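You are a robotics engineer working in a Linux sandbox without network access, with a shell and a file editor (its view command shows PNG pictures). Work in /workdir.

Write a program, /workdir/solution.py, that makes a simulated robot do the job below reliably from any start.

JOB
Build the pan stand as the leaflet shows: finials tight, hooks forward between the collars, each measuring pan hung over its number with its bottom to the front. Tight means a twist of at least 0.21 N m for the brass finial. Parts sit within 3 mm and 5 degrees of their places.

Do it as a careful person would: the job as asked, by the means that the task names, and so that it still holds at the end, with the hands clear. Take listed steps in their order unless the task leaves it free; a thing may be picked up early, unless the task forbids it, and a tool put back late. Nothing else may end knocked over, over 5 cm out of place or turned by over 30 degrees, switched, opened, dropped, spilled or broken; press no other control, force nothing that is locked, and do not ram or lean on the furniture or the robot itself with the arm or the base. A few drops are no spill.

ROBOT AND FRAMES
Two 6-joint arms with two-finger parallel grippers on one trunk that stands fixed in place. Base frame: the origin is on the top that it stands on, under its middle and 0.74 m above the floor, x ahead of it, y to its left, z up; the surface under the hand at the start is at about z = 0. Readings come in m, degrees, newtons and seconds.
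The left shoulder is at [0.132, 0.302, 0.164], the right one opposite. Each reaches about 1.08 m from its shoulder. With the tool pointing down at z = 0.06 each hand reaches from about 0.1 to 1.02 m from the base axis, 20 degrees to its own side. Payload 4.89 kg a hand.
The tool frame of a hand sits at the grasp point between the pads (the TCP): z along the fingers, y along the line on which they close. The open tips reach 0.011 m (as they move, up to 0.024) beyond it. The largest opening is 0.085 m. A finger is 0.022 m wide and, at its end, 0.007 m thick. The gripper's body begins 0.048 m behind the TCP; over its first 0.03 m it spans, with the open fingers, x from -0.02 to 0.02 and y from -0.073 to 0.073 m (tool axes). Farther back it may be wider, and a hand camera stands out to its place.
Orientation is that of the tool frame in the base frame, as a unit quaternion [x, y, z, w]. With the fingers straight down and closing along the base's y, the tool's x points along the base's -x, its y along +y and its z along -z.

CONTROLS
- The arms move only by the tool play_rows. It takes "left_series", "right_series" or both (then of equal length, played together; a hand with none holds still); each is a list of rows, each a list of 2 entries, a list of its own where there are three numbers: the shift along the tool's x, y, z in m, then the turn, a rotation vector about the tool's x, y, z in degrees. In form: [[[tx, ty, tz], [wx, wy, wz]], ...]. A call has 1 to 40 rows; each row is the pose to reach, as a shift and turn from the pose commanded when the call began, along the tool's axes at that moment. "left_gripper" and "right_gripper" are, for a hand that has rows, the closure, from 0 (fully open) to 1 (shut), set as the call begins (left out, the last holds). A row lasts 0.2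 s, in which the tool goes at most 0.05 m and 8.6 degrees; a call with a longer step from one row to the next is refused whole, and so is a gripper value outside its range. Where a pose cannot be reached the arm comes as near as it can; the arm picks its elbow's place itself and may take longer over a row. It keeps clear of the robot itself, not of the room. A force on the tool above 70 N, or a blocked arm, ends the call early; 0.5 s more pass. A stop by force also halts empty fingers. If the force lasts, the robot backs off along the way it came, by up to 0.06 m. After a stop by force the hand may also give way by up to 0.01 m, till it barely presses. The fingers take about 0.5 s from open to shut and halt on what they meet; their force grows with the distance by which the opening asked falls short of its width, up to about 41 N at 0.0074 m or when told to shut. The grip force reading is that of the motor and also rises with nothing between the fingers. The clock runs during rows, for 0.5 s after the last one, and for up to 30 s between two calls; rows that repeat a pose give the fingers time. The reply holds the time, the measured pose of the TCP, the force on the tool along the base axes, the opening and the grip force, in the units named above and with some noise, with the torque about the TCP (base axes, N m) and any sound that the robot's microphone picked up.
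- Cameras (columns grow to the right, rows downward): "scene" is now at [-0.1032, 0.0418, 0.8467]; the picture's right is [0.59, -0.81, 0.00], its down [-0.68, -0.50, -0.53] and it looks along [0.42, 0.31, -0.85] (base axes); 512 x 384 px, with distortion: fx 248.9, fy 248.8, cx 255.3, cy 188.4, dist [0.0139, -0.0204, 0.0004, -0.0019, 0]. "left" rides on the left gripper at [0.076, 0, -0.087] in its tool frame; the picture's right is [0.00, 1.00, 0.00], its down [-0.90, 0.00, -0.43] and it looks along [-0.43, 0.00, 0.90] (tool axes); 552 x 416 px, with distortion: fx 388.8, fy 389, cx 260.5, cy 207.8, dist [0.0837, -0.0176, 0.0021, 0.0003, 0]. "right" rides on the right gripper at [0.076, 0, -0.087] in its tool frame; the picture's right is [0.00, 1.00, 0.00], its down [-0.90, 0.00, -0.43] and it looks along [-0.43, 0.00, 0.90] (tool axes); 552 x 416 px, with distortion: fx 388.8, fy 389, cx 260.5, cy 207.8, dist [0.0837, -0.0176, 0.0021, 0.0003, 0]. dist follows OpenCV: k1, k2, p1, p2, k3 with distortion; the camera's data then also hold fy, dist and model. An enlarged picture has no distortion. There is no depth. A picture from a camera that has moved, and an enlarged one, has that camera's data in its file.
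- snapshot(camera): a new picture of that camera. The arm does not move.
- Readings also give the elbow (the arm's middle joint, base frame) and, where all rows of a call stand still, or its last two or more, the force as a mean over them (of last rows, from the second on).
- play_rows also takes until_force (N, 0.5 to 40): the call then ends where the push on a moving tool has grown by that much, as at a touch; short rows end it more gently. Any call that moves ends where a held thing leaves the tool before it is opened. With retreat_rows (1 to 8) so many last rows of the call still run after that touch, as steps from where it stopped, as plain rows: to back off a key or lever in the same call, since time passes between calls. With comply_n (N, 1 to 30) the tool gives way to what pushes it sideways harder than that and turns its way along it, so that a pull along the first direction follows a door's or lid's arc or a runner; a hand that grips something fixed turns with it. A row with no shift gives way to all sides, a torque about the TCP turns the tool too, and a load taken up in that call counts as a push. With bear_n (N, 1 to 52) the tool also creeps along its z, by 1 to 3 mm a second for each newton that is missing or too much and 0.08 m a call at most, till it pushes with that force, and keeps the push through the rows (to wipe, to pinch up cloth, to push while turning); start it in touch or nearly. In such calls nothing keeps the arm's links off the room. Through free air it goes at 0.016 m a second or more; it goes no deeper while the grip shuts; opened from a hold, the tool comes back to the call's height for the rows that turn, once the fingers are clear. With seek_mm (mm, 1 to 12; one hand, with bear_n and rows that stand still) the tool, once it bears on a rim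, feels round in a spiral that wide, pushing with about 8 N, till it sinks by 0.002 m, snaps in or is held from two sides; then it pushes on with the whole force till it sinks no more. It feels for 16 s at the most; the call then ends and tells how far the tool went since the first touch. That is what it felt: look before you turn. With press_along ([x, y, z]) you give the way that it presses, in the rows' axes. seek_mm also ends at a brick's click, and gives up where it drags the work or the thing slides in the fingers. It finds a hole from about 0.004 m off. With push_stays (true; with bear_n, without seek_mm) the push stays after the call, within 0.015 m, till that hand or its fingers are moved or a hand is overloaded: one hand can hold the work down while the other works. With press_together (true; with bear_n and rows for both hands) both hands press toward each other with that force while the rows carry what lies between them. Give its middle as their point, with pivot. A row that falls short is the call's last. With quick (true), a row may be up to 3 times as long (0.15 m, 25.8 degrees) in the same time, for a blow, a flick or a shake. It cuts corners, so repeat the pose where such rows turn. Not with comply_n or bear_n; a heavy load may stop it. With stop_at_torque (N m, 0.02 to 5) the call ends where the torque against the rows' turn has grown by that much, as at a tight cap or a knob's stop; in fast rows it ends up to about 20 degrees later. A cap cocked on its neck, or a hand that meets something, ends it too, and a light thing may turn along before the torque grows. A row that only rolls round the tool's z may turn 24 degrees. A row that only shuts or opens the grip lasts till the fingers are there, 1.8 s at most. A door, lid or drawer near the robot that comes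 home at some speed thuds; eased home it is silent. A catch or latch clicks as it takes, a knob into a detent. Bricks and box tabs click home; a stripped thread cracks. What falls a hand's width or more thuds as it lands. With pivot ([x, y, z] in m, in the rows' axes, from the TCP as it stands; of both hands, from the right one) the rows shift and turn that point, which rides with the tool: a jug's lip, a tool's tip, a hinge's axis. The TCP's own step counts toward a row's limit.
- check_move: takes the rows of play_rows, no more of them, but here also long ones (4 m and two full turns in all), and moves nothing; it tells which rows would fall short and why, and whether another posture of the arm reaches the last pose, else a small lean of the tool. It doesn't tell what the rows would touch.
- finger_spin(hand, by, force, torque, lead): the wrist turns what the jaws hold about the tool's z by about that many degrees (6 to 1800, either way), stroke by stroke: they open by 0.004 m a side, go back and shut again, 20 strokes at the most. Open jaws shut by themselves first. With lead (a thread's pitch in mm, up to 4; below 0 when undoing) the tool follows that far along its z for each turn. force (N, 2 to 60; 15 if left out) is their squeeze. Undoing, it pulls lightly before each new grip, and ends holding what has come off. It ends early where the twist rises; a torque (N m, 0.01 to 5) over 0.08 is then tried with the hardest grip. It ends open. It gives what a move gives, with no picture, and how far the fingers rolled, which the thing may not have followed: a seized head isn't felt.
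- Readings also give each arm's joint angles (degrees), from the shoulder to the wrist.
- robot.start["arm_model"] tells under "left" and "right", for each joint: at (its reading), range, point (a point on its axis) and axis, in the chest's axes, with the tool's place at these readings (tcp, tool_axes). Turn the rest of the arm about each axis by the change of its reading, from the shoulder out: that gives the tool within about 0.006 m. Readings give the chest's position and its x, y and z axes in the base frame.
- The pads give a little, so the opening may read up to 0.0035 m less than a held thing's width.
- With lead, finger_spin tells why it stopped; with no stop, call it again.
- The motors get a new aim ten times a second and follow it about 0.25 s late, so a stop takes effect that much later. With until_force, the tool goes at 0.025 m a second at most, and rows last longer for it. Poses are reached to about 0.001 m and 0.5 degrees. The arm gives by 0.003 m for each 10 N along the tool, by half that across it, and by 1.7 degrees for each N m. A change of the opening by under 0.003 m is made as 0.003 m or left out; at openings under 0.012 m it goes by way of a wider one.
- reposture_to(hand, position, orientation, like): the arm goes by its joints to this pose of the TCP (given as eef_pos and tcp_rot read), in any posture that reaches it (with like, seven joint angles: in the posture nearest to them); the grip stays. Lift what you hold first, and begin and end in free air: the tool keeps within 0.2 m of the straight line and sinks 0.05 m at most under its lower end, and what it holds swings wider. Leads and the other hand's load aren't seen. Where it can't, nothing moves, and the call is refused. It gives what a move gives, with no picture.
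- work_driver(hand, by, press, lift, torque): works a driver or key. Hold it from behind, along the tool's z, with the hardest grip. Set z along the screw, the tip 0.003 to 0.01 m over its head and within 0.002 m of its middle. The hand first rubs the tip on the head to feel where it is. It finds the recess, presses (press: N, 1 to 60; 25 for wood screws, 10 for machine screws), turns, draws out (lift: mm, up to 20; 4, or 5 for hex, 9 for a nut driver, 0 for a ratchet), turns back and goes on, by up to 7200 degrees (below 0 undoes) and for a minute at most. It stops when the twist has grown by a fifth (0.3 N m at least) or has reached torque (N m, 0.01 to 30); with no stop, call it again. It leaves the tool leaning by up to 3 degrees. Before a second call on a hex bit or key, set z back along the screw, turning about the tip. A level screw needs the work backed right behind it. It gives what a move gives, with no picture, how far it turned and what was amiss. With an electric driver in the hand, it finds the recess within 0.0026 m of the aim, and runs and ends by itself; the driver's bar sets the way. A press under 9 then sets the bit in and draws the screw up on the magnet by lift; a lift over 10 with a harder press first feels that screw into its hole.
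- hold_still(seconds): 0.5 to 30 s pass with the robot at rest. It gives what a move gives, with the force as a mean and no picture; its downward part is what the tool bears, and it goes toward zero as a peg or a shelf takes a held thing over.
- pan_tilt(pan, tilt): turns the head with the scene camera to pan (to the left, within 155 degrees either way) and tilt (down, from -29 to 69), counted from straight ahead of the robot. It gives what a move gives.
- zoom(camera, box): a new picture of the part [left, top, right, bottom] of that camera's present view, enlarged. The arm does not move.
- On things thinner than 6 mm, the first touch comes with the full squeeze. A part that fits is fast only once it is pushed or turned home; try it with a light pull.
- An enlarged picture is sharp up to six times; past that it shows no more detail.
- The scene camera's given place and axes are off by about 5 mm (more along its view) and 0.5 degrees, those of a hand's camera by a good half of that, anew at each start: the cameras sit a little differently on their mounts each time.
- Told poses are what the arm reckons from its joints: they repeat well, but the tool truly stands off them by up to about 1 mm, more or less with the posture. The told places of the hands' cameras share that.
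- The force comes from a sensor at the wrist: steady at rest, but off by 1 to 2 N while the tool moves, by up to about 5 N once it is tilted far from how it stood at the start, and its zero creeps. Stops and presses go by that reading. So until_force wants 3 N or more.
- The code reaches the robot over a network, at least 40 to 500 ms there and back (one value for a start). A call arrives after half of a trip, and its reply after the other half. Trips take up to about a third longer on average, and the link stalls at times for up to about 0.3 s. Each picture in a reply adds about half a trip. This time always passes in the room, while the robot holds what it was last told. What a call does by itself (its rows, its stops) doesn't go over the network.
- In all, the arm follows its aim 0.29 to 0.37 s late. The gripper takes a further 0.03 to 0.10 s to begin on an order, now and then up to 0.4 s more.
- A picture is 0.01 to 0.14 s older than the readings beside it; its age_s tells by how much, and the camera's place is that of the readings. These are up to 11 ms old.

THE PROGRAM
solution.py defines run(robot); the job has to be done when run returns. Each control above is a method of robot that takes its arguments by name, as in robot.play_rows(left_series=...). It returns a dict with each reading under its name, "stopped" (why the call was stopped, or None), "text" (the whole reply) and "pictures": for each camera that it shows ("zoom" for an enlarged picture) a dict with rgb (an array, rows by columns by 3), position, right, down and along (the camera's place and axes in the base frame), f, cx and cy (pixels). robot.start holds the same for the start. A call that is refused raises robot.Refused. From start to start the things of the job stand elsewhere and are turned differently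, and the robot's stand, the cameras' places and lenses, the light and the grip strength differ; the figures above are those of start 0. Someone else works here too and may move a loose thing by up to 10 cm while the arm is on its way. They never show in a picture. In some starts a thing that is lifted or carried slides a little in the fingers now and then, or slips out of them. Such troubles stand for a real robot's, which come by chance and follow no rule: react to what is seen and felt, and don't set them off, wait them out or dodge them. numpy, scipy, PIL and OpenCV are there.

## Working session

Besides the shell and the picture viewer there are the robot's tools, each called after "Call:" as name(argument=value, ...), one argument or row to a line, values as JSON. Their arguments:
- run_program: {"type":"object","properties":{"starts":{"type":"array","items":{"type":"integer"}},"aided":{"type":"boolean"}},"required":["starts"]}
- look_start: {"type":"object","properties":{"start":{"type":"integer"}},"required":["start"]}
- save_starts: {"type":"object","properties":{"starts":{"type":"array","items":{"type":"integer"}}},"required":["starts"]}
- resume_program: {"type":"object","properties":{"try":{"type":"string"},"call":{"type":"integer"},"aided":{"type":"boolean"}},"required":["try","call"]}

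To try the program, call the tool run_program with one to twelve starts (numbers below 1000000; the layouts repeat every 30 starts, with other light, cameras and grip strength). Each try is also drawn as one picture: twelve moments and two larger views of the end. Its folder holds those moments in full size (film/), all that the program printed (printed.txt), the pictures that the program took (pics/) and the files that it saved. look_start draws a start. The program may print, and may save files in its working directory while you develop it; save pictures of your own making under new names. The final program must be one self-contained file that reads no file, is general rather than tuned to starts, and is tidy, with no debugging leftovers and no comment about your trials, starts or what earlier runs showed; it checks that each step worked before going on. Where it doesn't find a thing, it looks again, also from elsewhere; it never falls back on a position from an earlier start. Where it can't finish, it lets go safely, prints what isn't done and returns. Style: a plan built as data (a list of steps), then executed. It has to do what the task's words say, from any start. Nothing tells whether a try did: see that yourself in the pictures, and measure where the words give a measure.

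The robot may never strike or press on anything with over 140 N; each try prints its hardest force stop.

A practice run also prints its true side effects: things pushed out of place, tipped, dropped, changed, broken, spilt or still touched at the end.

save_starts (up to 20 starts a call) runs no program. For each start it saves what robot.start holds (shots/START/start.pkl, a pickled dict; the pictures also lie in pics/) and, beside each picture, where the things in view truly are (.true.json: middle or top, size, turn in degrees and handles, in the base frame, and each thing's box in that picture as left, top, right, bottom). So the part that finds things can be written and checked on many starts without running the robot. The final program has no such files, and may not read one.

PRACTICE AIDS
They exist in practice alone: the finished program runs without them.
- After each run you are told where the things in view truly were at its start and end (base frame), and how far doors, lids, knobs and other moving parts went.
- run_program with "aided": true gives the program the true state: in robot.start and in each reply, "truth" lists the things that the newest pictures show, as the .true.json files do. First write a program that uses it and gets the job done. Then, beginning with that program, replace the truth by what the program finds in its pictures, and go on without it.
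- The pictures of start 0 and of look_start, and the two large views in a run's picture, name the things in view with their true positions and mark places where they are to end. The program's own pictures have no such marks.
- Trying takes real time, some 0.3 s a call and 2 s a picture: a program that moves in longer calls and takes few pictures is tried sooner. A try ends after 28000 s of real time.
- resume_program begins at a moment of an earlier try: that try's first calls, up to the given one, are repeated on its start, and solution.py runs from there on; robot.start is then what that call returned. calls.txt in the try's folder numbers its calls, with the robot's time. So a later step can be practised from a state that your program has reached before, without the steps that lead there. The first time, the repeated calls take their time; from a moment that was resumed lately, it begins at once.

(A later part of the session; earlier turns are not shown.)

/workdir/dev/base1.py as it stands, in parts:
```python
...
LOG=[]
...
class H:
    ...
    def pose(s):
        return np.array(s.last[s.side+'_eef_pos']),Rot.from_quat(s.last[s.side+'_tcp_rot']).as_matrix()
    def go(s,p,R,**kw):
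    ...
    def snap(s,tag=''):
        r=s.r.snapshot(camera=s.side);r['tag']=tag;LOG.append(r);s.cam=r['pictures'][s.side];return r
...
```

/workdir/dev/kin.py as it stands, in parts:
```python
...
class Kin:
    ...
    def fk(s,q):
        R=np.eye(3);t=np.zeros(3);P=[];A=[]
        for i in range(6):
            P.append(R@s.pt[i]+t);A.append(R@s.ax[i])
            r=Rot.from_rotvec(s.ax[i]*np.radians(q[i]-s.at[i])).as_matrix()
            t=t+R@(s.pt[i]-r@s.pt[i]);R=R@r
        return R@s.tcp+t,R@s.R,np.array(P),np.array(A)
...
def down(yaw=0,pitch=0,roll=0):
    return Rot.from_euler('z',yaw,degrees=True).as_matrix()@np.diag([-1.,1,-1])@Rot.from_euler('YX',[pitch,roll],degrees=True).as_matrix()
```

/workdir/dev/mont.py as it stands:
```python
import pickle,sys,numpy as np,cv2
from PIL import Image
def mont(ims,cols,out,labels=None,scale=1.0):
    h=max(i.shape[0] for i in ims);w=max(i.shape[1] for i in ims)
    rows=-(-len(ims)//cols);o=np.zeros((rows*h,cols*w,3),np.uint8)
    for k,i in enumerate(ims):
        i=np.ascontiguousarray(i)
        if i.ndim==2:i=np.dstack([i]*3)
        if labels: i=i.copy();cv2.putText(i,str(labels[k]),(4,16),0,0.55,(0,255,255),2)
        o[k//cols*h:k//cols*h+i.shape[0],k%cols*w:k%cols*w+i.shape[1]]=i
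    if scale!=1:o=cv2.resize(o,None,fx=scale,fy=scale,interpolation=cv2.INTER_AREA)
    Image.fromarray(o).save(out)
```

View /tmp/a.png

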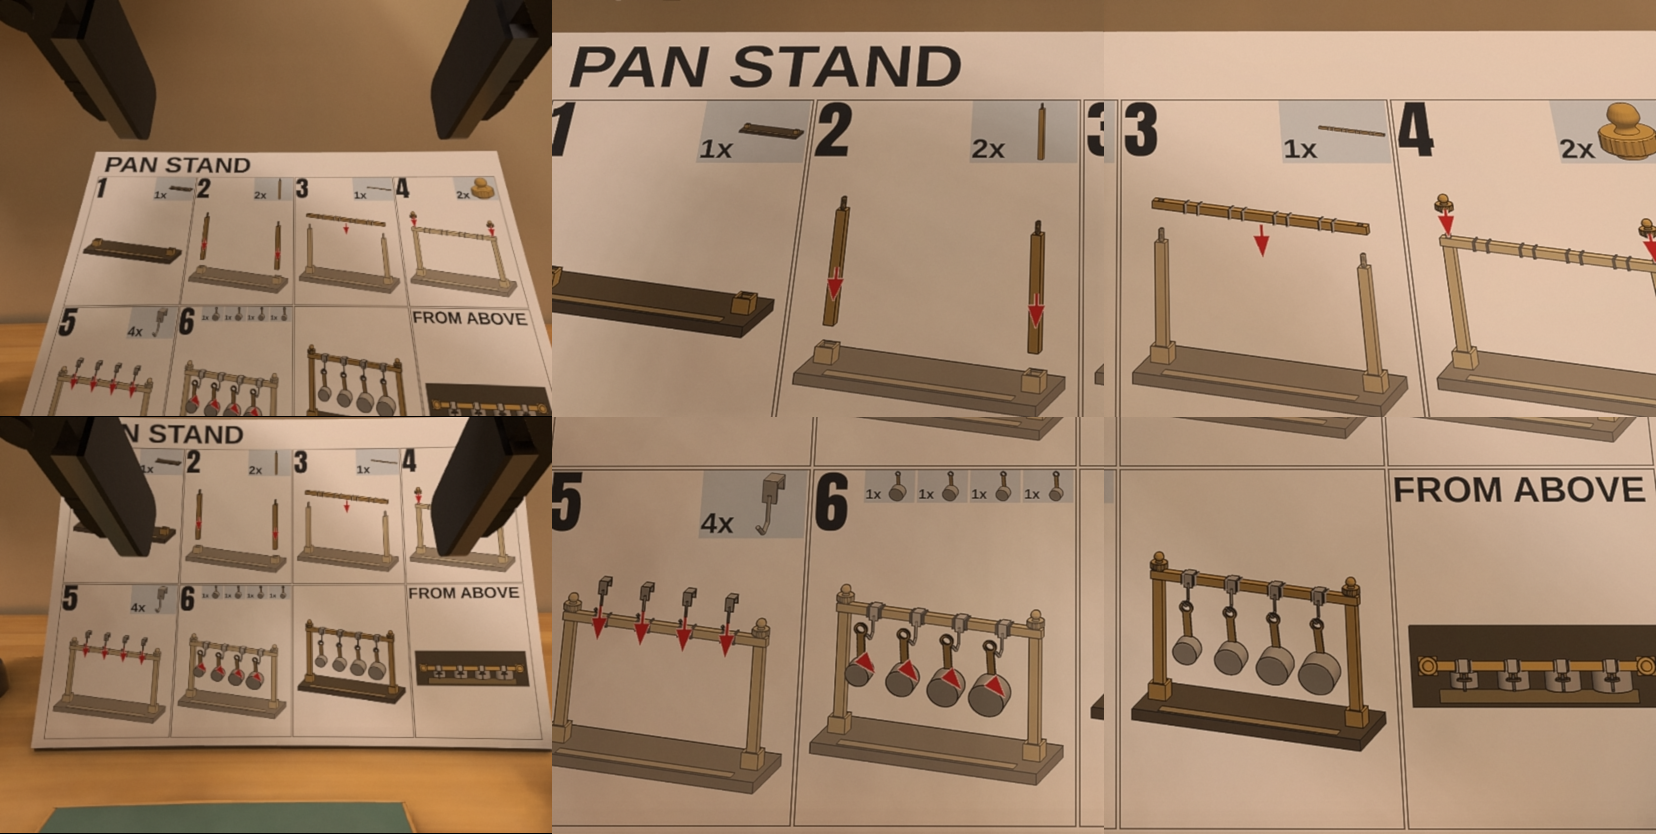

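View /tmp/b.png

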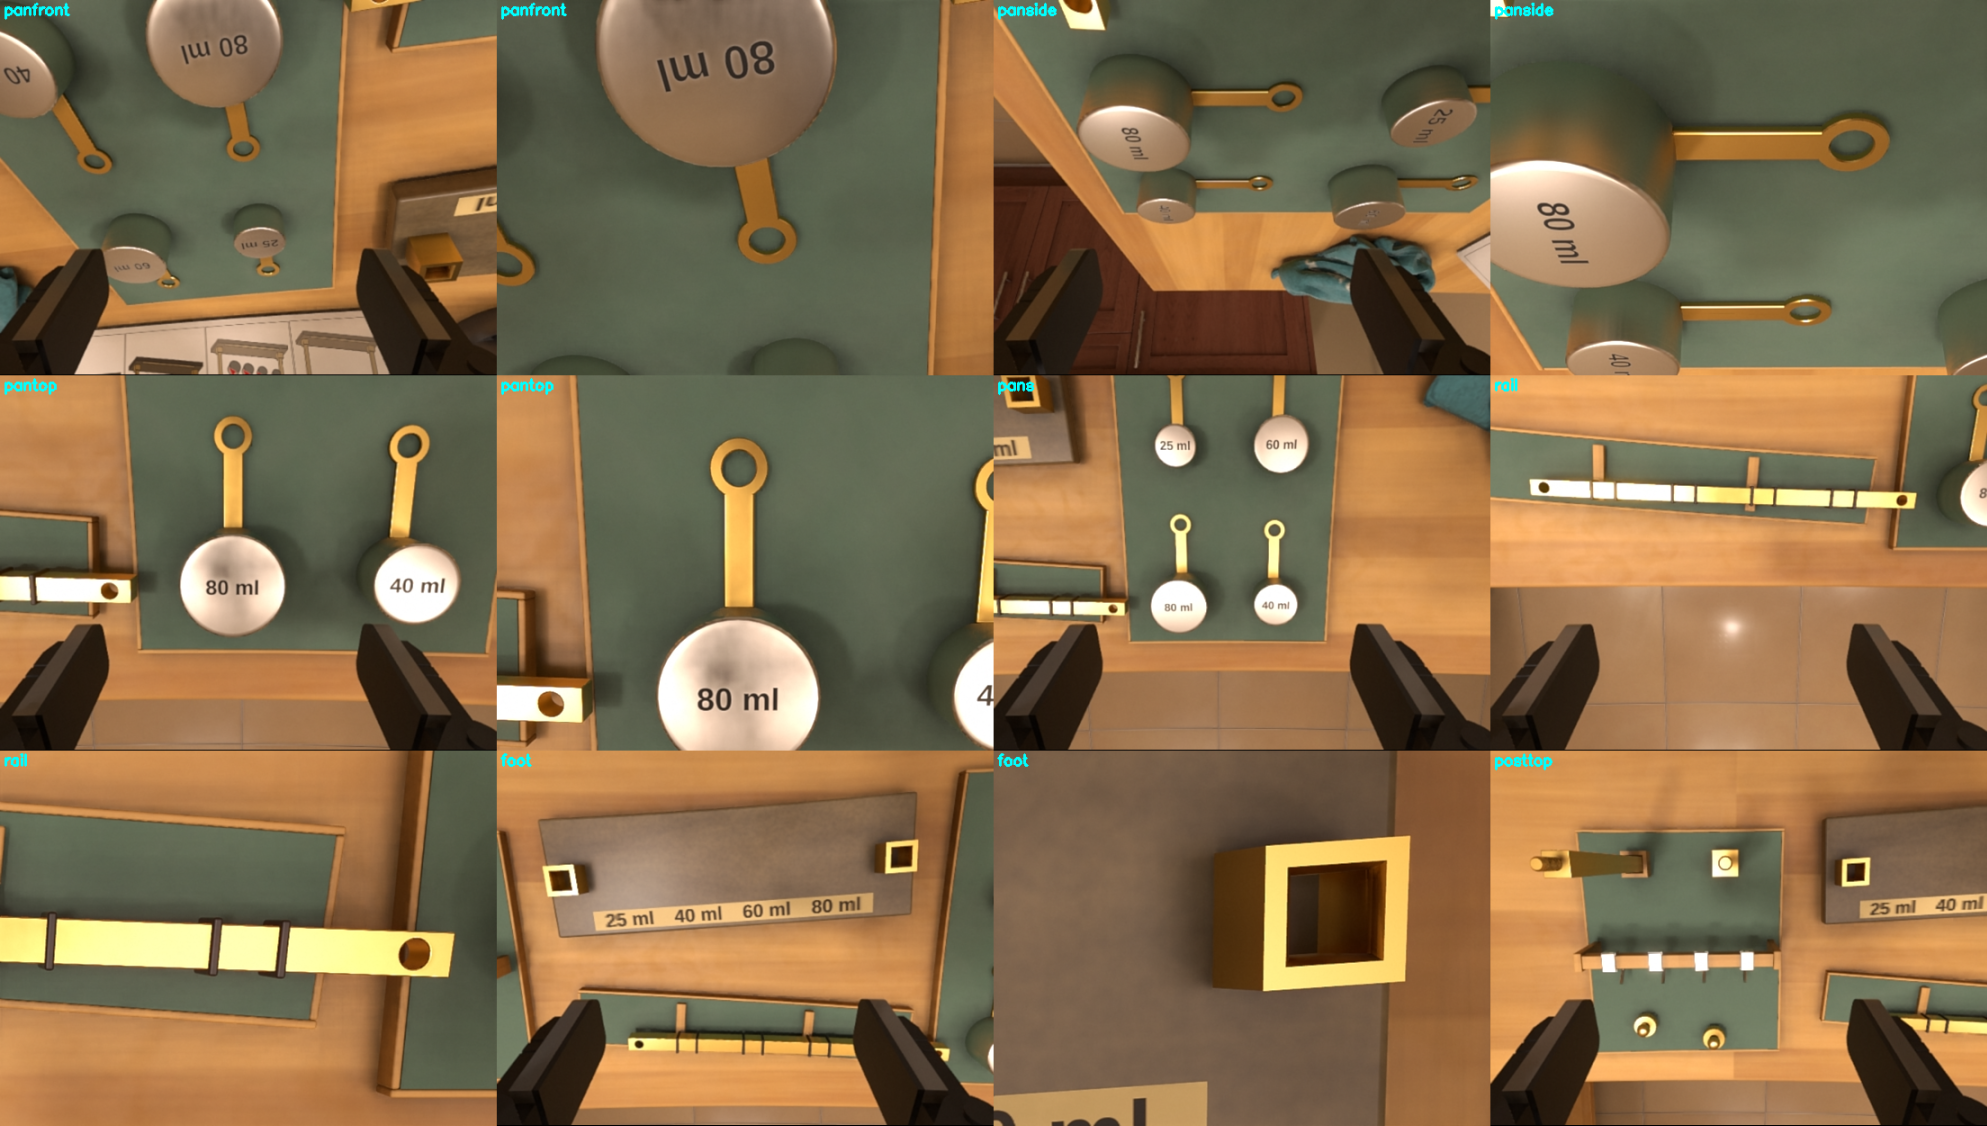

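View /tmp/c.png

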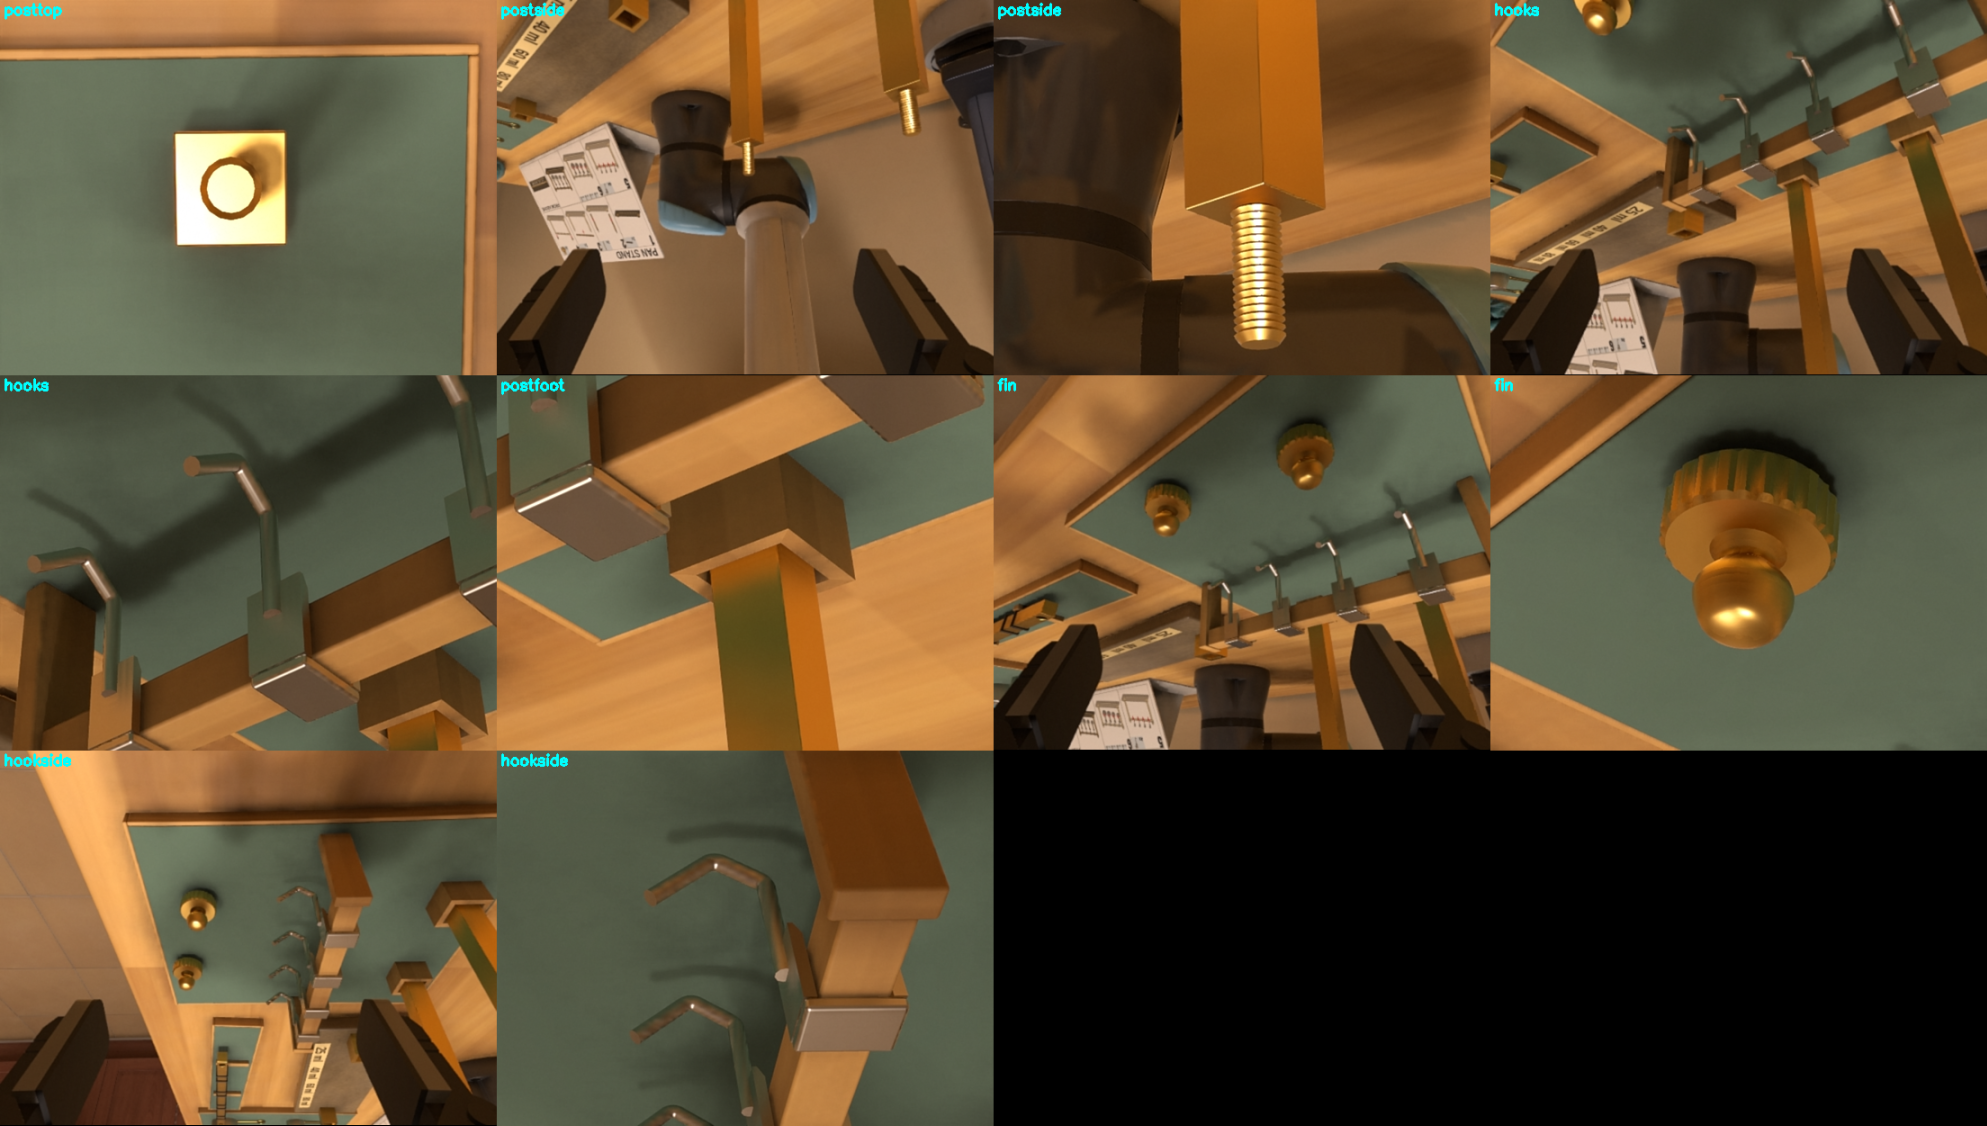

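```bash
cd /workdir; cat > dev/clear.py <<'E'
import sys; sys.path.insert(0,'/workdir/dev')
from kin import *
import json
np.set_printoptions(precision=3,suppress=True,linewidth=200)
d=pickle.load(open('/workdir/shots/0/start.pkl','rb'))
K=Kin(d,'left')
def caps(q):
    p,R,P,A=K.fk(q)
    n=-A[1]  # base axis -> shoulder
    if (P[1]-P[0])@n<0:n=-n
    sh=P[1]; el=P[2]; elo=el+0.131*n; w1=P[3]; w2=P[4]; fl=P[5]; w3=fl-0.1*R[:,2]
    a5=(w3-w2)/0.1
    f=(w1-el)/np.linalg.norm(w1-el)
    C=[('shoulder',sh-0.1*n,sh+0.02*n,0.06),('upper',sh,sh+(elo-sh)*0.4/0.425,0.05),('elbow',el+0.02*n,el+0.14*n,0.055),
       ('fore',el+0.01*f,el+0.39*f,0.038),('w1',w1-0.02*n,w1+0.12*n,0.04),('w2',w2-0.01*a5,w2+0.11*a5,0.04),('w3',w3-0.02*R[:,2],p-0.09*R[:,2],0.04),
       ('cam',p+R@[0.076,-0.01,-0.1],p+R@[0.076,0.01,-0.1],0.025)]
    return C
def stand_pts(x,y,yaw,stage=9):
    u=np.array([np.cos(np.radians(yaw)),np.sin(np.radians(yaw)),0]);c=np.array([x,y,0])
    pts=[]
    for s in(-1,1):
        for z in np.linspace(0.03,0.225,14):pts.append([*(c+s*0.16*u+[0,0,z]),0.011])
        pts.append([*(c+s*0.16*u+[0,0,0.24]),0.015]);pts.append([*(c+s*0.16*u+[0,0,0.256]),0.008])
    if stage>1:
        for t in np.linspace(-0.17,0.17,35):pts.append([*(c+t*u+[0,0,0.227]),0.012])
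    return np.array(pts)
def clear(q,pts):
    best=(9,'')
    for n,a,b,r in caps(q):
        t=np.clip((pts[:,:3]-a)@(b-a)/((b-a)@(b-a)),0,1)
        dd=(np.linalg.norm(pts[:,:3]-a-t[:,None]*(b-a),axis=1)-r-pts[:,3]).min()
        if dd<best[0]:best=(dd,n)
    return best
def ik(p,R,yaw=0):
    az=np.degrees(np.arctan2(p[1]-0.42,p[0]-0.06))
    return K.ik(np.array(p,float),R,[-az-20,-10,115,100,90,-az-20+yaw])
def layout(s):
    t=json.load(open(f'/workdir/shots/{s}/pics/000_scene.true.json'))['things']
    g=lambda n:[x for x in t if x['name']==n]
    if not g('limestone foot') or not g('large measuring pan'):return None
    f=g('limestone foot')[0];p=g('large measuring pan')[0]
    a=np.radians(p['yaw']+90);Rz=np.array([[np.cos(a),-np.sin(a)],[np.sin(a),np.cos(a)]])
    cups=[np.array(p['centre'][:2])+Rz@o for o in ([0.032,0],[0.032,0.1],[-0.126,0],[-0.126,0.1])]
    return f['centre'][0],f['centre'][1],f['yaw'],cups,p['yaw']+90
def evaluate(x,y,yaw,cups,py,th=0):
    u=np.array([np.cos(np.radians(yaw)),np.sin(np.radians(yaw)),0]);c=np.array([x,y,0]);fr=np.array([u[1],-u[0],0])
    pts=stand_pts(x,y,yaw);out={}
    for k,s in enumerate((-1,1)):
        q=ik(c+s*0.16*u+[0,0,0.25],down());out['fin%d'%k]=clear(q,pts) if q is not None else (-9,'ik')
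    r=[]
    for t in(-0.1,-0.033,0.033,0.1):
        q=ik(c+t*u+[0,0,0.24],down());r.append(clear(q,pts) if q is not None else (-9,'ik'))
    out['hooks']=min(r)
    for k,cp in enumerate(cups):
        q=ik([*cp,0.03],down(py,th));out['pan%d'%k]=clear(q,pts) if q is not None else (-9,'ik')
    return out
if __name__=='__main__':
    for s in range(30):
        L=layout(s)
        if L is None: continue
        for dx in(0,0.045):
            o=evaluate(L[0]+dx,*L[1:])
            print('%2d %.3f %.3f %3d'%(s,L[0]+dx,L[1],L[2]),' '.join('%s %4d %-8s'%(k,v[0]*1000,v[1]) for k,v in o.items()))
E
python3 dev/clear.py
```

```text
 0 0.297 0.410  93 fin0   35 w3       fin1   35 w3       hooks   47 w3       pan0   57 upper    pan1   43 upper    pan2  -14 w2       pan3   37 shoulder
 0 0.342 0.410  93 fin0   35 w3       fin1   35 w3       hooks   47 w3       pan0   44 w2       pan1   86 upper    pan2    9 w2       pan3   76 shoulder
 1 0.290 0.423  90 fin0   35 w3       fin1   35 w3       hooks   45 shoulder pan0   48 upper    pan1   34 upper    pan2  -24 w2       pan3   30 shoulder
 1 0.335 0.423  90 fin0   35 w3       fin1   35 w3       hooks   47 w3       pan0   37 w2       pan1   78 upper    pan2    5 w2       pan3   67 w2      
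 2 0.281 0.524  97 fin0   35 w3       fin1   17 shoulder hooks   19 shoulder pan0   39 upper    pan1   29 upper    pan2  -11 w1       pan3   18 shoulder
 2 0.326 0.524  97 fin0   35 w3       fin1   35 w3       hooks   47 w3       pan0   47 fore     pan1   70 upper    pan2  -24 w2       pan3   58 w2      
 3 0.302 0.508  88 fin0   35 w3       fin1   20 shoulder hooks   24 shoulder pan0   37 shoulder pan1   28 shoulder pan2  -13 w2       pan3   18 shoulder
 3 0.347 0.508  88 fin0   35 w3       fin1   36 w3       hooks   47 w3       pan0   34 w2       pan1   73 shoulder pan2   16 w2       pan3   61 shoulder
 4 0.299 0.421  91 fin0   35 w3       fin1   35 w3       hooks   47 w3       pan0   58 upper    pan1   44 upper    pan2  -19 w2       pan3   38 shoulder
 4 0.344 0.421  91 fin0   35 w3       fin1   35 w3       hooks   47 w3       pan0   34 w2       pan1   87 upper    pan2   11 w2       pan3   72 w2      
 5 0.286 0.417  94 fin0   36 w3       fin1   34 shoulder hooks   44 shoulder pan0   48 upper    pan1   33 upper    pan2  -18 w2       pan3   29 shoulder
 5 0.331 0.417  94 fin0   35 w3       fin1   35 w3       hooks   47 w3       pan0   53 w2       pan1   76 upper    pan2   -3 w2       pan3   67 shoulder
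 6 0.298 0.464  92 fin0   35 w3       fin1   35 w3       hooks   41 shoulder pan0   49 shoulder pan1   39 upper    pan2  -19 w2       pan3   37 shoulder
 6 0.343 0.464  92 fin0   35 w3       fin1   35 w3       hooks   47 w3       pan0   42 w2       pan1   82 upper    pan2    6 w2       pan3   73 w2      
 7 0.215 0.462  92 fin0   35 w3       fin1  -36 upper    hooks  -30 upper    pan0  -30 upper    pan1  -40 upper    pan2  -39 upper    pan3  -43 upper   
 7 0.260 0.462  92 fin0   35 w3       fin1    8 shoulder hooks    8 shoulder pan0    9 shoulder pan1    3 upper    pan2  -24 w2       pan3    1 upper   
 8 0.279 0.408  88 fin0   35 w3       fin1   26 shoulder hooks   34 shoulder pan0   35 upper    pan1   22 upper    pan2  -12 w2       pan3   20 upper   
 8 0.324 0.408  88 fin0   35 w3       fin1   35 w3       hooks   47 w3       pan0   48 w2       pan1   66 upper    pan2    7 w2       pan3   57 shoulder
 9 0.299 0.471  93 fin0   35 w3       fin1   35 w3       hooks   42 shoulder pan0   52 shoulder pan1   40 upper    pan2  -19 w2       pan3   40 shoulder
 9 0.344 0.471  93 fin0   35 w3       fin1   35 w3       hooks   47 w3       pan0   45 w1       pan1   83 upper    pan2    1 w2       pan3   71 w2      
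10 0.293 0.409  86 fin0   35 w3       fin1   35 w3       hooks   47 w3       pan0   46 upper    pan1   35 upper    pan2   -8 w2       pan3   30 shoulder
10 0.338 0.409  86 fin0   35 w3       fin1   35 w3       hooks   47 w3       pan0   33 w2       pan1   78 upper    pan2   22 w2       pan3   68 shoulder
11 0.259 0.570  91 fin0   35 w3       fin1  -20 shoulder hooks  -16 shoulder pan0   -1 upper    pan1  -11 upper    pan2  -20 shoulder pan3  -22 shoulder
11 0.304 0.570  91 fin0   35 w3       fin1   32 shoulder hooks   39 shoulder pan0   24 w1       pan1   32 upper    pan2    0 w2       pan3   21 shoulder
12 0.288 0.514  91 fin0   35 w3       fin1   11 shoulder hooks   14 shoulder pan0   32 upper    pan1   23 shoulder pan2  -24 w2       pan3   11 shoulder
12 0.333 0.514  91 fin0   35 w3       fin1   35 w3       hooks   47 w3       pan0   40 w1       pan1   67 upper    pan2   -6 w2       pan3   54 shoulder
13 0.240 0.562  89 fin0   35 w3       fin1  -48 shoulder hooks  -46 shoulder pan0  -25 upper    pan1  -33 upper    pan2  -45 shoulder pan3  -48 shoulder
13 0.285 0.562  89 fin0   35 w3       fin1    4 shoulder hooks    9 shoulder pan0   17 upper    pan1   10 upper    pan2   -9 w2       pan3   -4 shoulder
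14 0.273 0.463  85 fin0   35 w3       fin1    6 shoulder hooks    2 shoulder pan0    5 shoulder pan1    1 shoulder pan2  -12 w2       pan3    6 upper   
14 0.318 0.463  85 fin0   35 w3       fin1   35 w3       hooks   47 shoulder pan0   49 shoulder pan1   43 shoulder pan2    1 w2       pan3   44 shoulder
15 0.267 0.522  90 fin0   35 w3       fin1  -13 shoulder hooks  -13 shoulder pan0    5 upper    pan1    0 upper    pan2  -13 shoulder pan3  -13 shoulder
15 0.312 0.522  90 fin0   35 w3       fin1   34 shoulder hooks   40 shoulder pan0   49 upper    pan1   42 upper    pan2   -8 w2       pan3   29 shoulder
17 0.287 0.462  94 fin0   35 w3       fin1   33 shoulder hooks   36 shoulder pan0   42 upper    pan1   29 upper    pan2   -3 w2       pan3   29 upper   
17 0.332 0.462  94 fin0   35 w3       fin1   35 w3       hooks   47 w3       pan0   65 w1       pan1   71 upper    pan2    2 w2       pan3   68 shoulder
18 0.244 0.570  92 fin0   35 w3       fin1  -35 shoulder hooks  -32 shoulder pan0  -15 upper    pan1  -23 upper    pan2  -31 shoulder pan3  -34 shoulder
18 0.289 0.570  92 fin0   35 w3       fin1   17 shoulder hooks   23 shoulder pan0   27 upper    pan1   20 upper    pan2   -3 w2       pan3    8 shoulder
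19 0.289 0.414  82 fin0   35 w3       fin1   32 shoulder hooks   35 shoulder pan0   35 shoulder pan1   26 upper    pan2  -12 w2       pan3   24 shoulder
19 0.334 0.414  82 fin0   35 w3       fin1   35 w3       hooks   47 w3       pan0   39 w2       pan1   70 upper    pan2   20 w2       pan3   60 shoulder
20 0.300 0.564  84 fin0   35 w3       fin1   14 shoulder hooks   20 shoulder pan0   16 upper    pan1    7 upper    pan2  -15 w2       pan3    2 shoulder
20 0.345 0.564  84 fin0   35 w3       fin1   36 w3       hooks   47 w3       pan0   26 w1       pan1   50 upper    pan2   19 w2       pan3   46 shoulder
21 0.292 0.409  95 fin0   35 w3       fin1   35 w3       hooks   47 w3       pan0   55 upper    pan1   39 upper    pan2   -8 w2       pan3   34 shoulder
21 0.337 0.409  95 fin0   35 w3       fin1   35 w3       hooks   47 w3       pan0   52 w2       pan1   82 upper    pan2    4 w2       pan3   73 shoulder
23 0.279 0.406  88 fin0   35 w3       fin1   26 shoulder hooks   34 shoulder pan0   32 upper    pan1   20 upper    pan2    0 w2       pan3   20 upper   
23 0.324 0.406  88 fin0   35 w3       fin1   35 w3       hooks   47 w3       pan0   68 w2       pan1   64 upper    pan2   11 w2       pan3   57 shoulder
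24 0.258 0.375  88 fin0   35 w3       fin1   11 shoulder hooks   19 shoulder pan0   19 upper    pan1    6 upper    pan2  -10 w2       pan3    0 upper   
24 0.303 0.375  88 fin0   35 w3       fin1   35 w3       hooks   47 w3       pan0   28 w2       pan1   50 upper    pan2   20 w2       pan3   37 shoulder
25 0.231 0.423  95 fin0   35 w3       fin1  -12 upper    hooks   -5 shoulder pan0   -5 upper    pan1  -18 upper    pan2  -20 upper    pan3  -26 upper   
25 0.276 0.423  95 fin0   35 w3       fin1   23 shoulder hooks   32 shoulder pan0   38 upper    pan1   24 upper    pan2  -24 w2       pan3   18 upper   
26 0.223 0.471  88 fin0   35 w3       fin1  -32 upper    hooks  -32 shoulder pan0  -37 shoulder pan1  -38 upper    pan2  -37 upper    pan3  -39 upper   
26 0.268 0.471  88 fin0   35 w3       fin1    7 shoulder hooks    1 shoulder pan0    2 shoulder pan1    0 shoulder pan2  -19 w2       pan3    5 upper   
27 0.303 0.411  85 fin0   35 w3       fin1   35 w3       hooks   47 w3       pan0   54 upper    pan1   42 upper    pan2    4 w2       pan3   37 shoulder
27 0.348 0.411  85 fin0   35 w3       fin1   35 w3       hooks   47 w3       pan0   29 w2       pan1   86 upper    pan2   35 w2       pan3   76 shoulder
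28 0.306 0.424  74 fin0   35 w3       fin1   22 shoulder hooks   24 shoulder pan0   23 shoulder pan1   22 shoulder pan2   22 w2       pan3   27 shoulder
28 0.351 0.424  74 fin0   35 w3       fin1   35 w3       hooks   47 w3       pan0    5 w2       pan1   60 shoulder pan2   61 w2       pan3   64 shoulder
29 0.285 0.407  91 fin0   35 w3       fin1   33 shoulder hooks   43 shoulder pan0   39 upper    pan1   26 upper    pan2    5 w2       pan3   25 shoulder
29 0.330 0.407  91 fin0   35 w3       fin1   35 w3       hooks   47 w3       pan0   73 w2       pan1   70 upper    pan2   14 w2       pan3   63 shoulder
```

```bash
cd /workdir; cat dev/base1.py > solution.py; cat >> solution.py <<'E'
def run(robot):
    L=H(robot,'left');Rr=H(robot,'right')
    Rr.go([0.45,-0.3,0.33],down())
    Rr.go([0.45,-0.3,0.45],down(90,-85))
    Rr.snap('shelf')
    Rr.go([0.6,-0.2,0.40],down(120,-85))
    Rr.snap('shelf')
    Rr.go([0.45,-0.35,0.33],down())
    L.go([0.42,0.6,0.3],down())
    L.go([0.38,0.35,0.2],down(0,10))
    # settle test
    tgt=np.array([0.38,0.35,0.2])
    for i in range(3):
        L.last=robot.hold_still(seconds=0.5);print(L.last['left_eef_pos'],L.last['left_tcp_rot'])
    for d in ([0.0003,0,0],[0.0003,0,0],[0,0.0003,0],[0,-0.0005,0],[0,0,0.0003],[0,0,-0.001],[0.002,0.002,0]):
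        a=np.array(L.last['left_eef_pos'])
        L.last=robot.play_rows(left_series=[[d,[0,0,0]]]*2);print(d,np.round((np.array(L.last['left_eef_pos'])-a)*1000,1),L.last['left_tcp_rot'])
    print({k:(type(v),v) for k,v in L.last.items() if k not in('text','truth')})
    f=[t for t in robot.start['truth'] if t['name']=='limestone foot'][0]
    c=np.array(f['centre']);a=np.radians(f['yaw']);u=np.array([np.cos(a),np.sin(a),0])
    A=c-0.16*u;B=c+0.16*u
    def drag(S,yaw,d,dyaw):
        R=down(yaw,-25)
        tip=np.array([S[0],S[1],0.033])
        p=tip-0.018*R[:,2]
        L.go(p+[0.03,0,0.08],R,left_gripper=0.4)
        L.snap('pre')
        L.go(p,R)
        L.go(p,R,left_gripper=1.0);print(L.last['text'])
        p0,R0=L.pose()
        n=12
        rows=[[list(R0.T@np.array(d)*k/n),list(R0.T@np.array([0,0,dyaw])*k/n)] for k in range(1,n+1)]
        L.last=robot.play_rows(left_series=rows);print(L.last['text'])
        L.snap('post')
        p0,R0=L.pose()
        L.go(p0,R0,left_gripper=0.4)
        L.go(p0+[0.04,0,0.15],R0)
        r=L.snap('after')
        f=[t for t in r['truth'] if t['name']=='limestone foot'][0];print(f)
        c=np.array(f['centre']);a=np.radians(f['yaw']);u=np.array([np.cos(a),np.sin(a),0])
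        return c-0.16*u,c+0.16*u,f['yaw']-90
    A,B,y=drag(A,f['yaw']-90,[0.05,0,0],10)
    L.go([0.36,0.55,0.2],down(0,-25))
    A,B,y=drag(B,y,[0.09,0,0],-19)
    L.go([0.36,0.4,0.2],down(0,-25))
    A,B,y=drag(A,y,[0.05,0,0],10)
    pickle.dump(LOG,open('log.pkl','wb'))
E
```

```text
(no output)
```

Call:
run_program(
  starts=[7],
  aided=true,
)

```text
start 7: the program ran to its end; ended at 91 s after 47 calls; force stops 0; side effects: pressed on wally- with the arm or base; picture: runs/007_start7/film.png
truly, at the start (base frame, m): limestone foot middle [0.215, 0.462, 0.024], turned 92.0 degrees; square brass post middle [0.263, 0.066, 0.123], turned 88.0 degrees; square brass post middle [0.267, 0.166, 0.123], turned 88.0 degrees; collared brass rail middle [0.425, 0.469, 0.025], turned 84.0 degrees; saddle hook middle [0.377, 0.04, 0.049], turned 88.0 degrees; saddle hook middle [0.378, 0.088, 0.049], turned 88.0 degrees; saddle hook middle [0.38, 0.136, 0.049], turned 88.0 degrees; saddle hook middle [0.382, 0.184, 0.049], turned 88.0 degrees; tiny measuring pan middle [0.255, 0.742, 0.024], turned -87.0 degrees; small measuring pan middle [0.407, 0.851, 0.026], turned -87.0 degrees; medium measuring pan middle [0.25, 0.842, 0.028], turned -87.0 degrees; large measuring pan middle [0.413, 0.751, 0.029], turned -87.0 degrees; brass finial middle [0.458, 0.059, 0.027], turned 88.0 degrees; brass finial middle [0.462, 0.159, 0.027], turned 88.0 degrees; hook board middle [0.365, 0.112, 0.037], turned 88.0 degrees; pan board middle [0.329, 0.797, 0.006], turned 93.0 degrees
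truly, at the end (base frame, m): limestone foot middle [0.215, 0.462, 0.024], turned 92.0 degrees; square brass post middle [0.263, 0.066, 0.123], turned 88.0 degrees; square brass post middle [0.267, 0.166, 0.123], turned 88.0 degrees; collared brass rail middle [0.425, 0.469, 0.025], turned 84.0 degrees; saddle hook middle [0.377, 0.04, 0.049], turned 88.0 degrees; saddle hook middle [0.378, 0.088, 0.049], turned 88.0 degrees; saddle hook middle [0.38, 0.136, 0.049], turned 88.0 degrees; saddle hook middle [0.382, 0.184, 0.049], turned 88.0 degrees; tiny measuring pan middle [0.255, 0.742, 0.024], turned -87.0 degrees; small measuring pan middle [0.407, 0.851, 0.026], turned -87.0 degrees; medium measuring pan middle [0.25, 0.842, 0.028], turned -87.0 degrees; large measuring pan middle [0.413, 0.751, 0.029], turned -87.0 degrees; brass finial middle [0.458, 0.059, 0.027], turned 88.0 degrees; brass finial middle [0.462, 0.159, 0.027], turned 88.0 degrees; rail board middle [0.425, 0.469, 0.009], turned 84.0 degrees
] [-50.9, -52.5, 0.1, 144.6, 107.3, 70.0, -51.9]
go [0.21298142 0.30183198 0.04931354] None [0.3608, 0.4465, 0.2154] [-50.9, -52.5, 0.1, 144.6, 107.3, 70.0, -51.9]
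go [0.21298142 0.30183198 0.04931354] None [0.3603, 0.446, 0.2155] [-51.0, -52.8, 0.0, 144.6, 107.0, 70.0, -52.0]
clock: 81.3
left_eef_pos: [0.3603, 0.446, 0.2155]
left_tcp_rot: [0.031, 0.976, -0.005, 0.216]
left_wrist_force: [-0.4, 1.0, 0.4]
left_torque: [-0.11, -0.05, -0.06]
left_opening: 0.0
left_grip_force: 28.3
left_joint angles: [-51.0, -52.8, 0.0, 144.6, 107.0, 70.0, -52.0]
left_elbow: [-0.1479, 0.152, 0.421]
left hand out of reach, approached as far as the arm can: row 1 (row 1: the arm would meet the robot's body; short by 0.033 m and 1.0 degrees)
right_eef_pos: [0.4509, -0.3499, 0.3318]
right_tcp_rot: [-0.002, 1.0, 0.001, 0.001]
right_wrist_force: [0.2, 0.3, -0.1]
right_torque: [-0.04, 0.04, 0.02]
right_opening: 0.0852
right_grip_force: 0.0
right_joint angles: [-9.6, -16.2, 0.0, 106.0, 89.8, 89.9, -9.8]
right_elbow: [-0.0559, -0.393, 0.5723]
left joints allow a turn about the tool's z of: [120.0, -220.0]
chest position: [-0.0, 0.0, 0.1641]
chest axes: [[1.0, 0.0, 0.0], [0.0, 1.0, 0.0], [0.0, 0.0, 1.0]]
head pan, tilt: [31.4, 62.3]
hardest press of base, trunk or arm so far: 314 N
stops so far: 3
clock: 84.7
left_eef_pos: [0.4109, 0.4463, 0.2154]
left_tcp_rot: [-0.055, 0.975, 0.014, 0.215]
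left_wrist_force: [-0.5, 1.5, 0.3]
left_torque: [-0.2, -0.07, -0.09]
left_opening: 0.0
left_grip_force: 28.8
left_joint angles: [-35.6, -37.6, 0.1, 142.9, 127.5, 78.3, -26.8]
left_elbow: [-0.1471, 0.263, 0.5009]
right_eef_pos: [0.4509, -0.3499, 0.3318]
right_tcp_rot: [-0.002, 1.0, 0.001, 0.001]
right_wrist_force: [0.3, 0.3, 0.0]
right_torque: [-0.04, 0.05, 0.02]
right_opening: 0.0852
right_grip_force: 0.1
right_joint angles: [-9.6, -16.2, 0.0, 106.0, 89.8, 89.9, -9.8]
right_elbow: [-0.0559, -0.393, 0.5723]
left joints allow a turn about the tool's z of: [140.0, -200.0]
chest position: [-0.0, 0.0, 0.1641]
chest axes: [[1.0, 0.0, 0.0], [0.0, 1.0, 0.0], [0.0, 0.0, 1.0]]
head pan, tilt: [31.4, 62.3]
hardest press of base, trunk or arm so far: 314 N
stops so far: 3
go [0.4109 0.4463 0.2154] None [0.4108, 0.4463, 0.2153] [-35.6, -37.7, 0.0, 143.0, 127.5, 78.3, -26.9]
go [0.4509 0.4463 0.3654] None [0.4501, 0.4469, 0.3651] [-30.5, -32.3, 0.0, 119.1, 109.8, 80.3, -22.0]
{'name': 'limestone foot', 'centre': [0.215, 0.462, 0.024], 'size': [0.37, 0.12, 0.047], 'yaw': 92.0, 'tilt': 0, 'foot_top_z': [0.0, 0.047]}
```

```bash
cd /workdir; grep -v '^\(left_\|right_\|chest\|head\)' runs/007_start7/printed.txt | cut -c1-260 | head -50; python3 - <<'E'
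import sys;sys.path.insert(0,'dev')
from mont import *
L=pickle.load(open('runs/007_start7/log.pkl','rb'))
P=[(r['tag'],list(r['pictures'].values())[0]) for r in L]
mont([p['rgb'] for t,p in P[:2]],2,'/tmp/a.png')
for t,p in P[:2]:print({k:v for k,v in p.items() if k!='rgb'})
E
```

```text
go [ 0.45 -0.3   0.33] None [0.45, -0.2997, 0.3295] [-2.0, -14.5, 0.0, 105.1, 90.6, 90.0, -2.0]
go [ 0.45 -0.3   0.45] None [0.4499, -0.3005, 0.4505] [-36.5, -2.8, 0.0, 95.5, 11.0, 36.6, -173.2]
go [ 0.6 -0.2  0.4] None [0.5996, -0.199, 0.4] [-10.7, 34.6, 0.0, 54.5, 6.7, 40.9, -174.2]
go [ 0.45 -0.35  0.33] None [0.4508, -0.351, 0.3304] [-9.7, -16.2, 0.0, 106.2, 90.0, 90.0, -9.9]
go [0.42 0.6  0.3 ] None [0.4191, 0.6, 0.3002] [-46.1, -15.2, 0.0, 109.9, 94.6, 89.9, -46.3]
go [0.38 0.35 0.2 ] None [0.3804, 0.35, 0.1996] [-10.4, -17.8, 0.0, 124.7, 97.1, 91.8, -10.3]
[0.3804, 0.3502, 0.1996] [0.001, 0.996, 0.0, -0.086]
[0.3804, 0.3502, 0.1996] [0.001, 0.996, 0.0, -0.086]
[0.3804, 0.3502, 0.1996] [0.001, 0.996, 0.0, -0.086]
[0.0003, 0, 0] [ 0.  -0.1  0. ] [0.001, 0.996, 0.0, -0.086]
[0.0003, 0, 0] [0.  0.1 0. ] [0.001, 0.996, 0.0, -0.086]
[0, 0.0003, 0] [0. 0. 0.] [0.001, 0.996, 0.0, -0.086]
[0, -0.0005, 0] [0. 0. 0.] [0.001, 0.996, 0.0, -0.086]
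[0, 0, 0.0003] [0. 0. 0.] [0.001, 0.996, 0.0, -0.086]
[0, 0, -0.001] [0. 0. 0.] [0.001, 0.996, 0.0, -0.086]
[0.002, 0.002, 0] [-1.7  1.8  0.9] [0.0, 0.996, 0.0, -0.086]
{'stopped': (<class 'NoneType'>, None), 'clock': (<class 'float'>, 37.9), 'left_eef_pos': (<class 'list'>, [0.3787, 0.352, 0.2005]), 'left_tcp_rot': (<class 'list'>, [0.0, 0.996, 0.0, -0.086]), 'left_wrist_force': (<class 'list'>, [0.6, 0.3, -0.1]), 'left_torq
go [0.24298142 0.30183198 0.12931354] stopped in row 5 (left hand): the arm was blocked (forearm on something outside); the commanded pose is now the measured one [0.317, 0.3261, 0.1602] [-10.0, -40.5, 0.0, 145.6, 113.5, 89.2, -9.0]
go [0.21298142 0.30183198 0.04931354] stopped in row 3 (left hand): the arm was blocked (forearm on something outside); the commanded pose is now the measured one [0.3156, 0.3237, 0.141] [-9.6, -40.1, 0.0, 148.8, 118.1, 89.2, -7.9]
go [0.21298142 0.30183198 0.04931354] stopped in row 3 (left hand): the arm was blocked (forearm on something outside); the commanded pose is now the measured one [0.3115, 0.3209, 0.1222] [-9.4, -39.8, 0.1, 151.9, 122.3, 88.8, -7.4]
clock: 46.2
left hand out of reach, approached as far as the arm can: row 2 (row 2: the arm would meet the robot's body; short by 0.029 m and 3.0 degrees)
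left joints allow a turn about the tool's z of: [160.0, -180.0]
the left forearm leant on something, up to 312 N
hardest press of base, trunk or arm so far: 314 N
stops so far: 3
stopped in row 3 (left hand): the arm was blocked (forearm on something outside); the commanded pose is now the measured one
clock: 49.7
left joints allow a turn about the tool's z of: [180.0, -170.0]
hardest press of base, trunk or arm so far: 314 N
stops so far: 3
go [0.3623 0.321  0.1217] None [0.3623, 0.3211, 0.1217] [-5.6, -25.7, 0.1, 147.1, 131.6, 91.4, 6.3]
go [0.4023 0.321  0.2717] None [0.4015, 0.3215, 0.2722] [-4.9, -27.8, 0.0, 124.7, 107.0, 91.5, 6.9]
{'name': 'limestone foot', 'centre': [0.215, 0.462, 0.024], 'size': [0.37, 0.12, 0.047], 'yaw': 92.0, 'tilt': 0, 'foot_top_z': [0.0, 0.047]}
go [0.36 0.55 0.2 ] None [0.3603, 0.5498, 0.1996] [-68.0, -42.7, 0.1, 143.7, 110.8, 66.7, -65.9]
go [0.23181359 0.62163705 0.12931354] None [0.2322, 0.6213, 0.1296] [-110.3, -49.2, 0.1, 150.8, 93.2, 66.3, -110.1]
go [0.20181359 0.62163705 0.04931354] None [0.2306, 0.6214, 0.1259] [-110.8, -49.1, 0.1, 151.2, 93.5, 66.4, -110.7]
go [0.20181359 0.62163705 0.04931354] None [0.2306, 0.6214, 0.1259] [-110.8, -49.1, 0.0, 151.2, 93.5, 66.4, -110.6]
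clock: 64.6
left hand out of reach, approached as far as the arm can: row 1 (row 1: the arm would meet the robot's body; short by 0.027 m and 0.0 degrees)
left joints allow a turn about the tool's z of: [60.0, -40.0]
hardest press of base, trunk or arm so far: 314 N
stops so far: 3
clock: 68.0
left joints allow a turn about the tool's z of: [70.0, -270.0]
hardest press of base, trunk or arm so far: 314 N
stops so far: 3
go [0.3208 0.6216 0.1252] None [0.3207, 0.6216, 0.1251] [-83.1, -27.0, 0.1, 146.0, 114.2, 65.4, -101.1]
go [0.3608 0.6216 0.2752] None [0.3606, 0.621, 0.2762] [-74.6, -30.1, 0.1, 125.2, 94.3, 65.0, -91.7]
{'name': 'limestone foot', 'centre': [0.215, 0.462, 0.024], 'size': [0.37, 0.12, 0.047], 'yaw': 92.0, 'tilt': 0, 'foot_top_z': [0.0, 0.047]}
{'position': array([ 0.4494, -0.3926,  0.3827]), 'right': array([-1.    ,  0.0042,  0.0028]), 'down': array([ 0.0012, -0.3507,  0.9365]), 'along': array([0.0049, 0.9365, 0.3507]), 'f': 388.8, 'cx': 260.5, 'cy': 207.8, 'fy': 389.0, 'dist': array([ 0.0837, -0.0176,  0.0021,  0.0003,  0.    ]), 'model': 'radial', 'age_s': 0.098}
{'position': array([ 0.6456, -0.2794,  0.3324]), 'right': array([-8.670e-01, -4.983e-01,  4.000e-04]), 'down': array([ 0.1749, -0.3037,  0.9365]), 'along': array([-0.4666,  0.8121,  0.3505]), 'f': 388.8, 'cx': 260.5, 'cy': 207.8, 'fy': 389.0, 'dist': array([ 0.0837, -0.0176,  0.0021,  0.0003,  0.    ]), 'model': 'radial', 'age_s': 0.102}
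```

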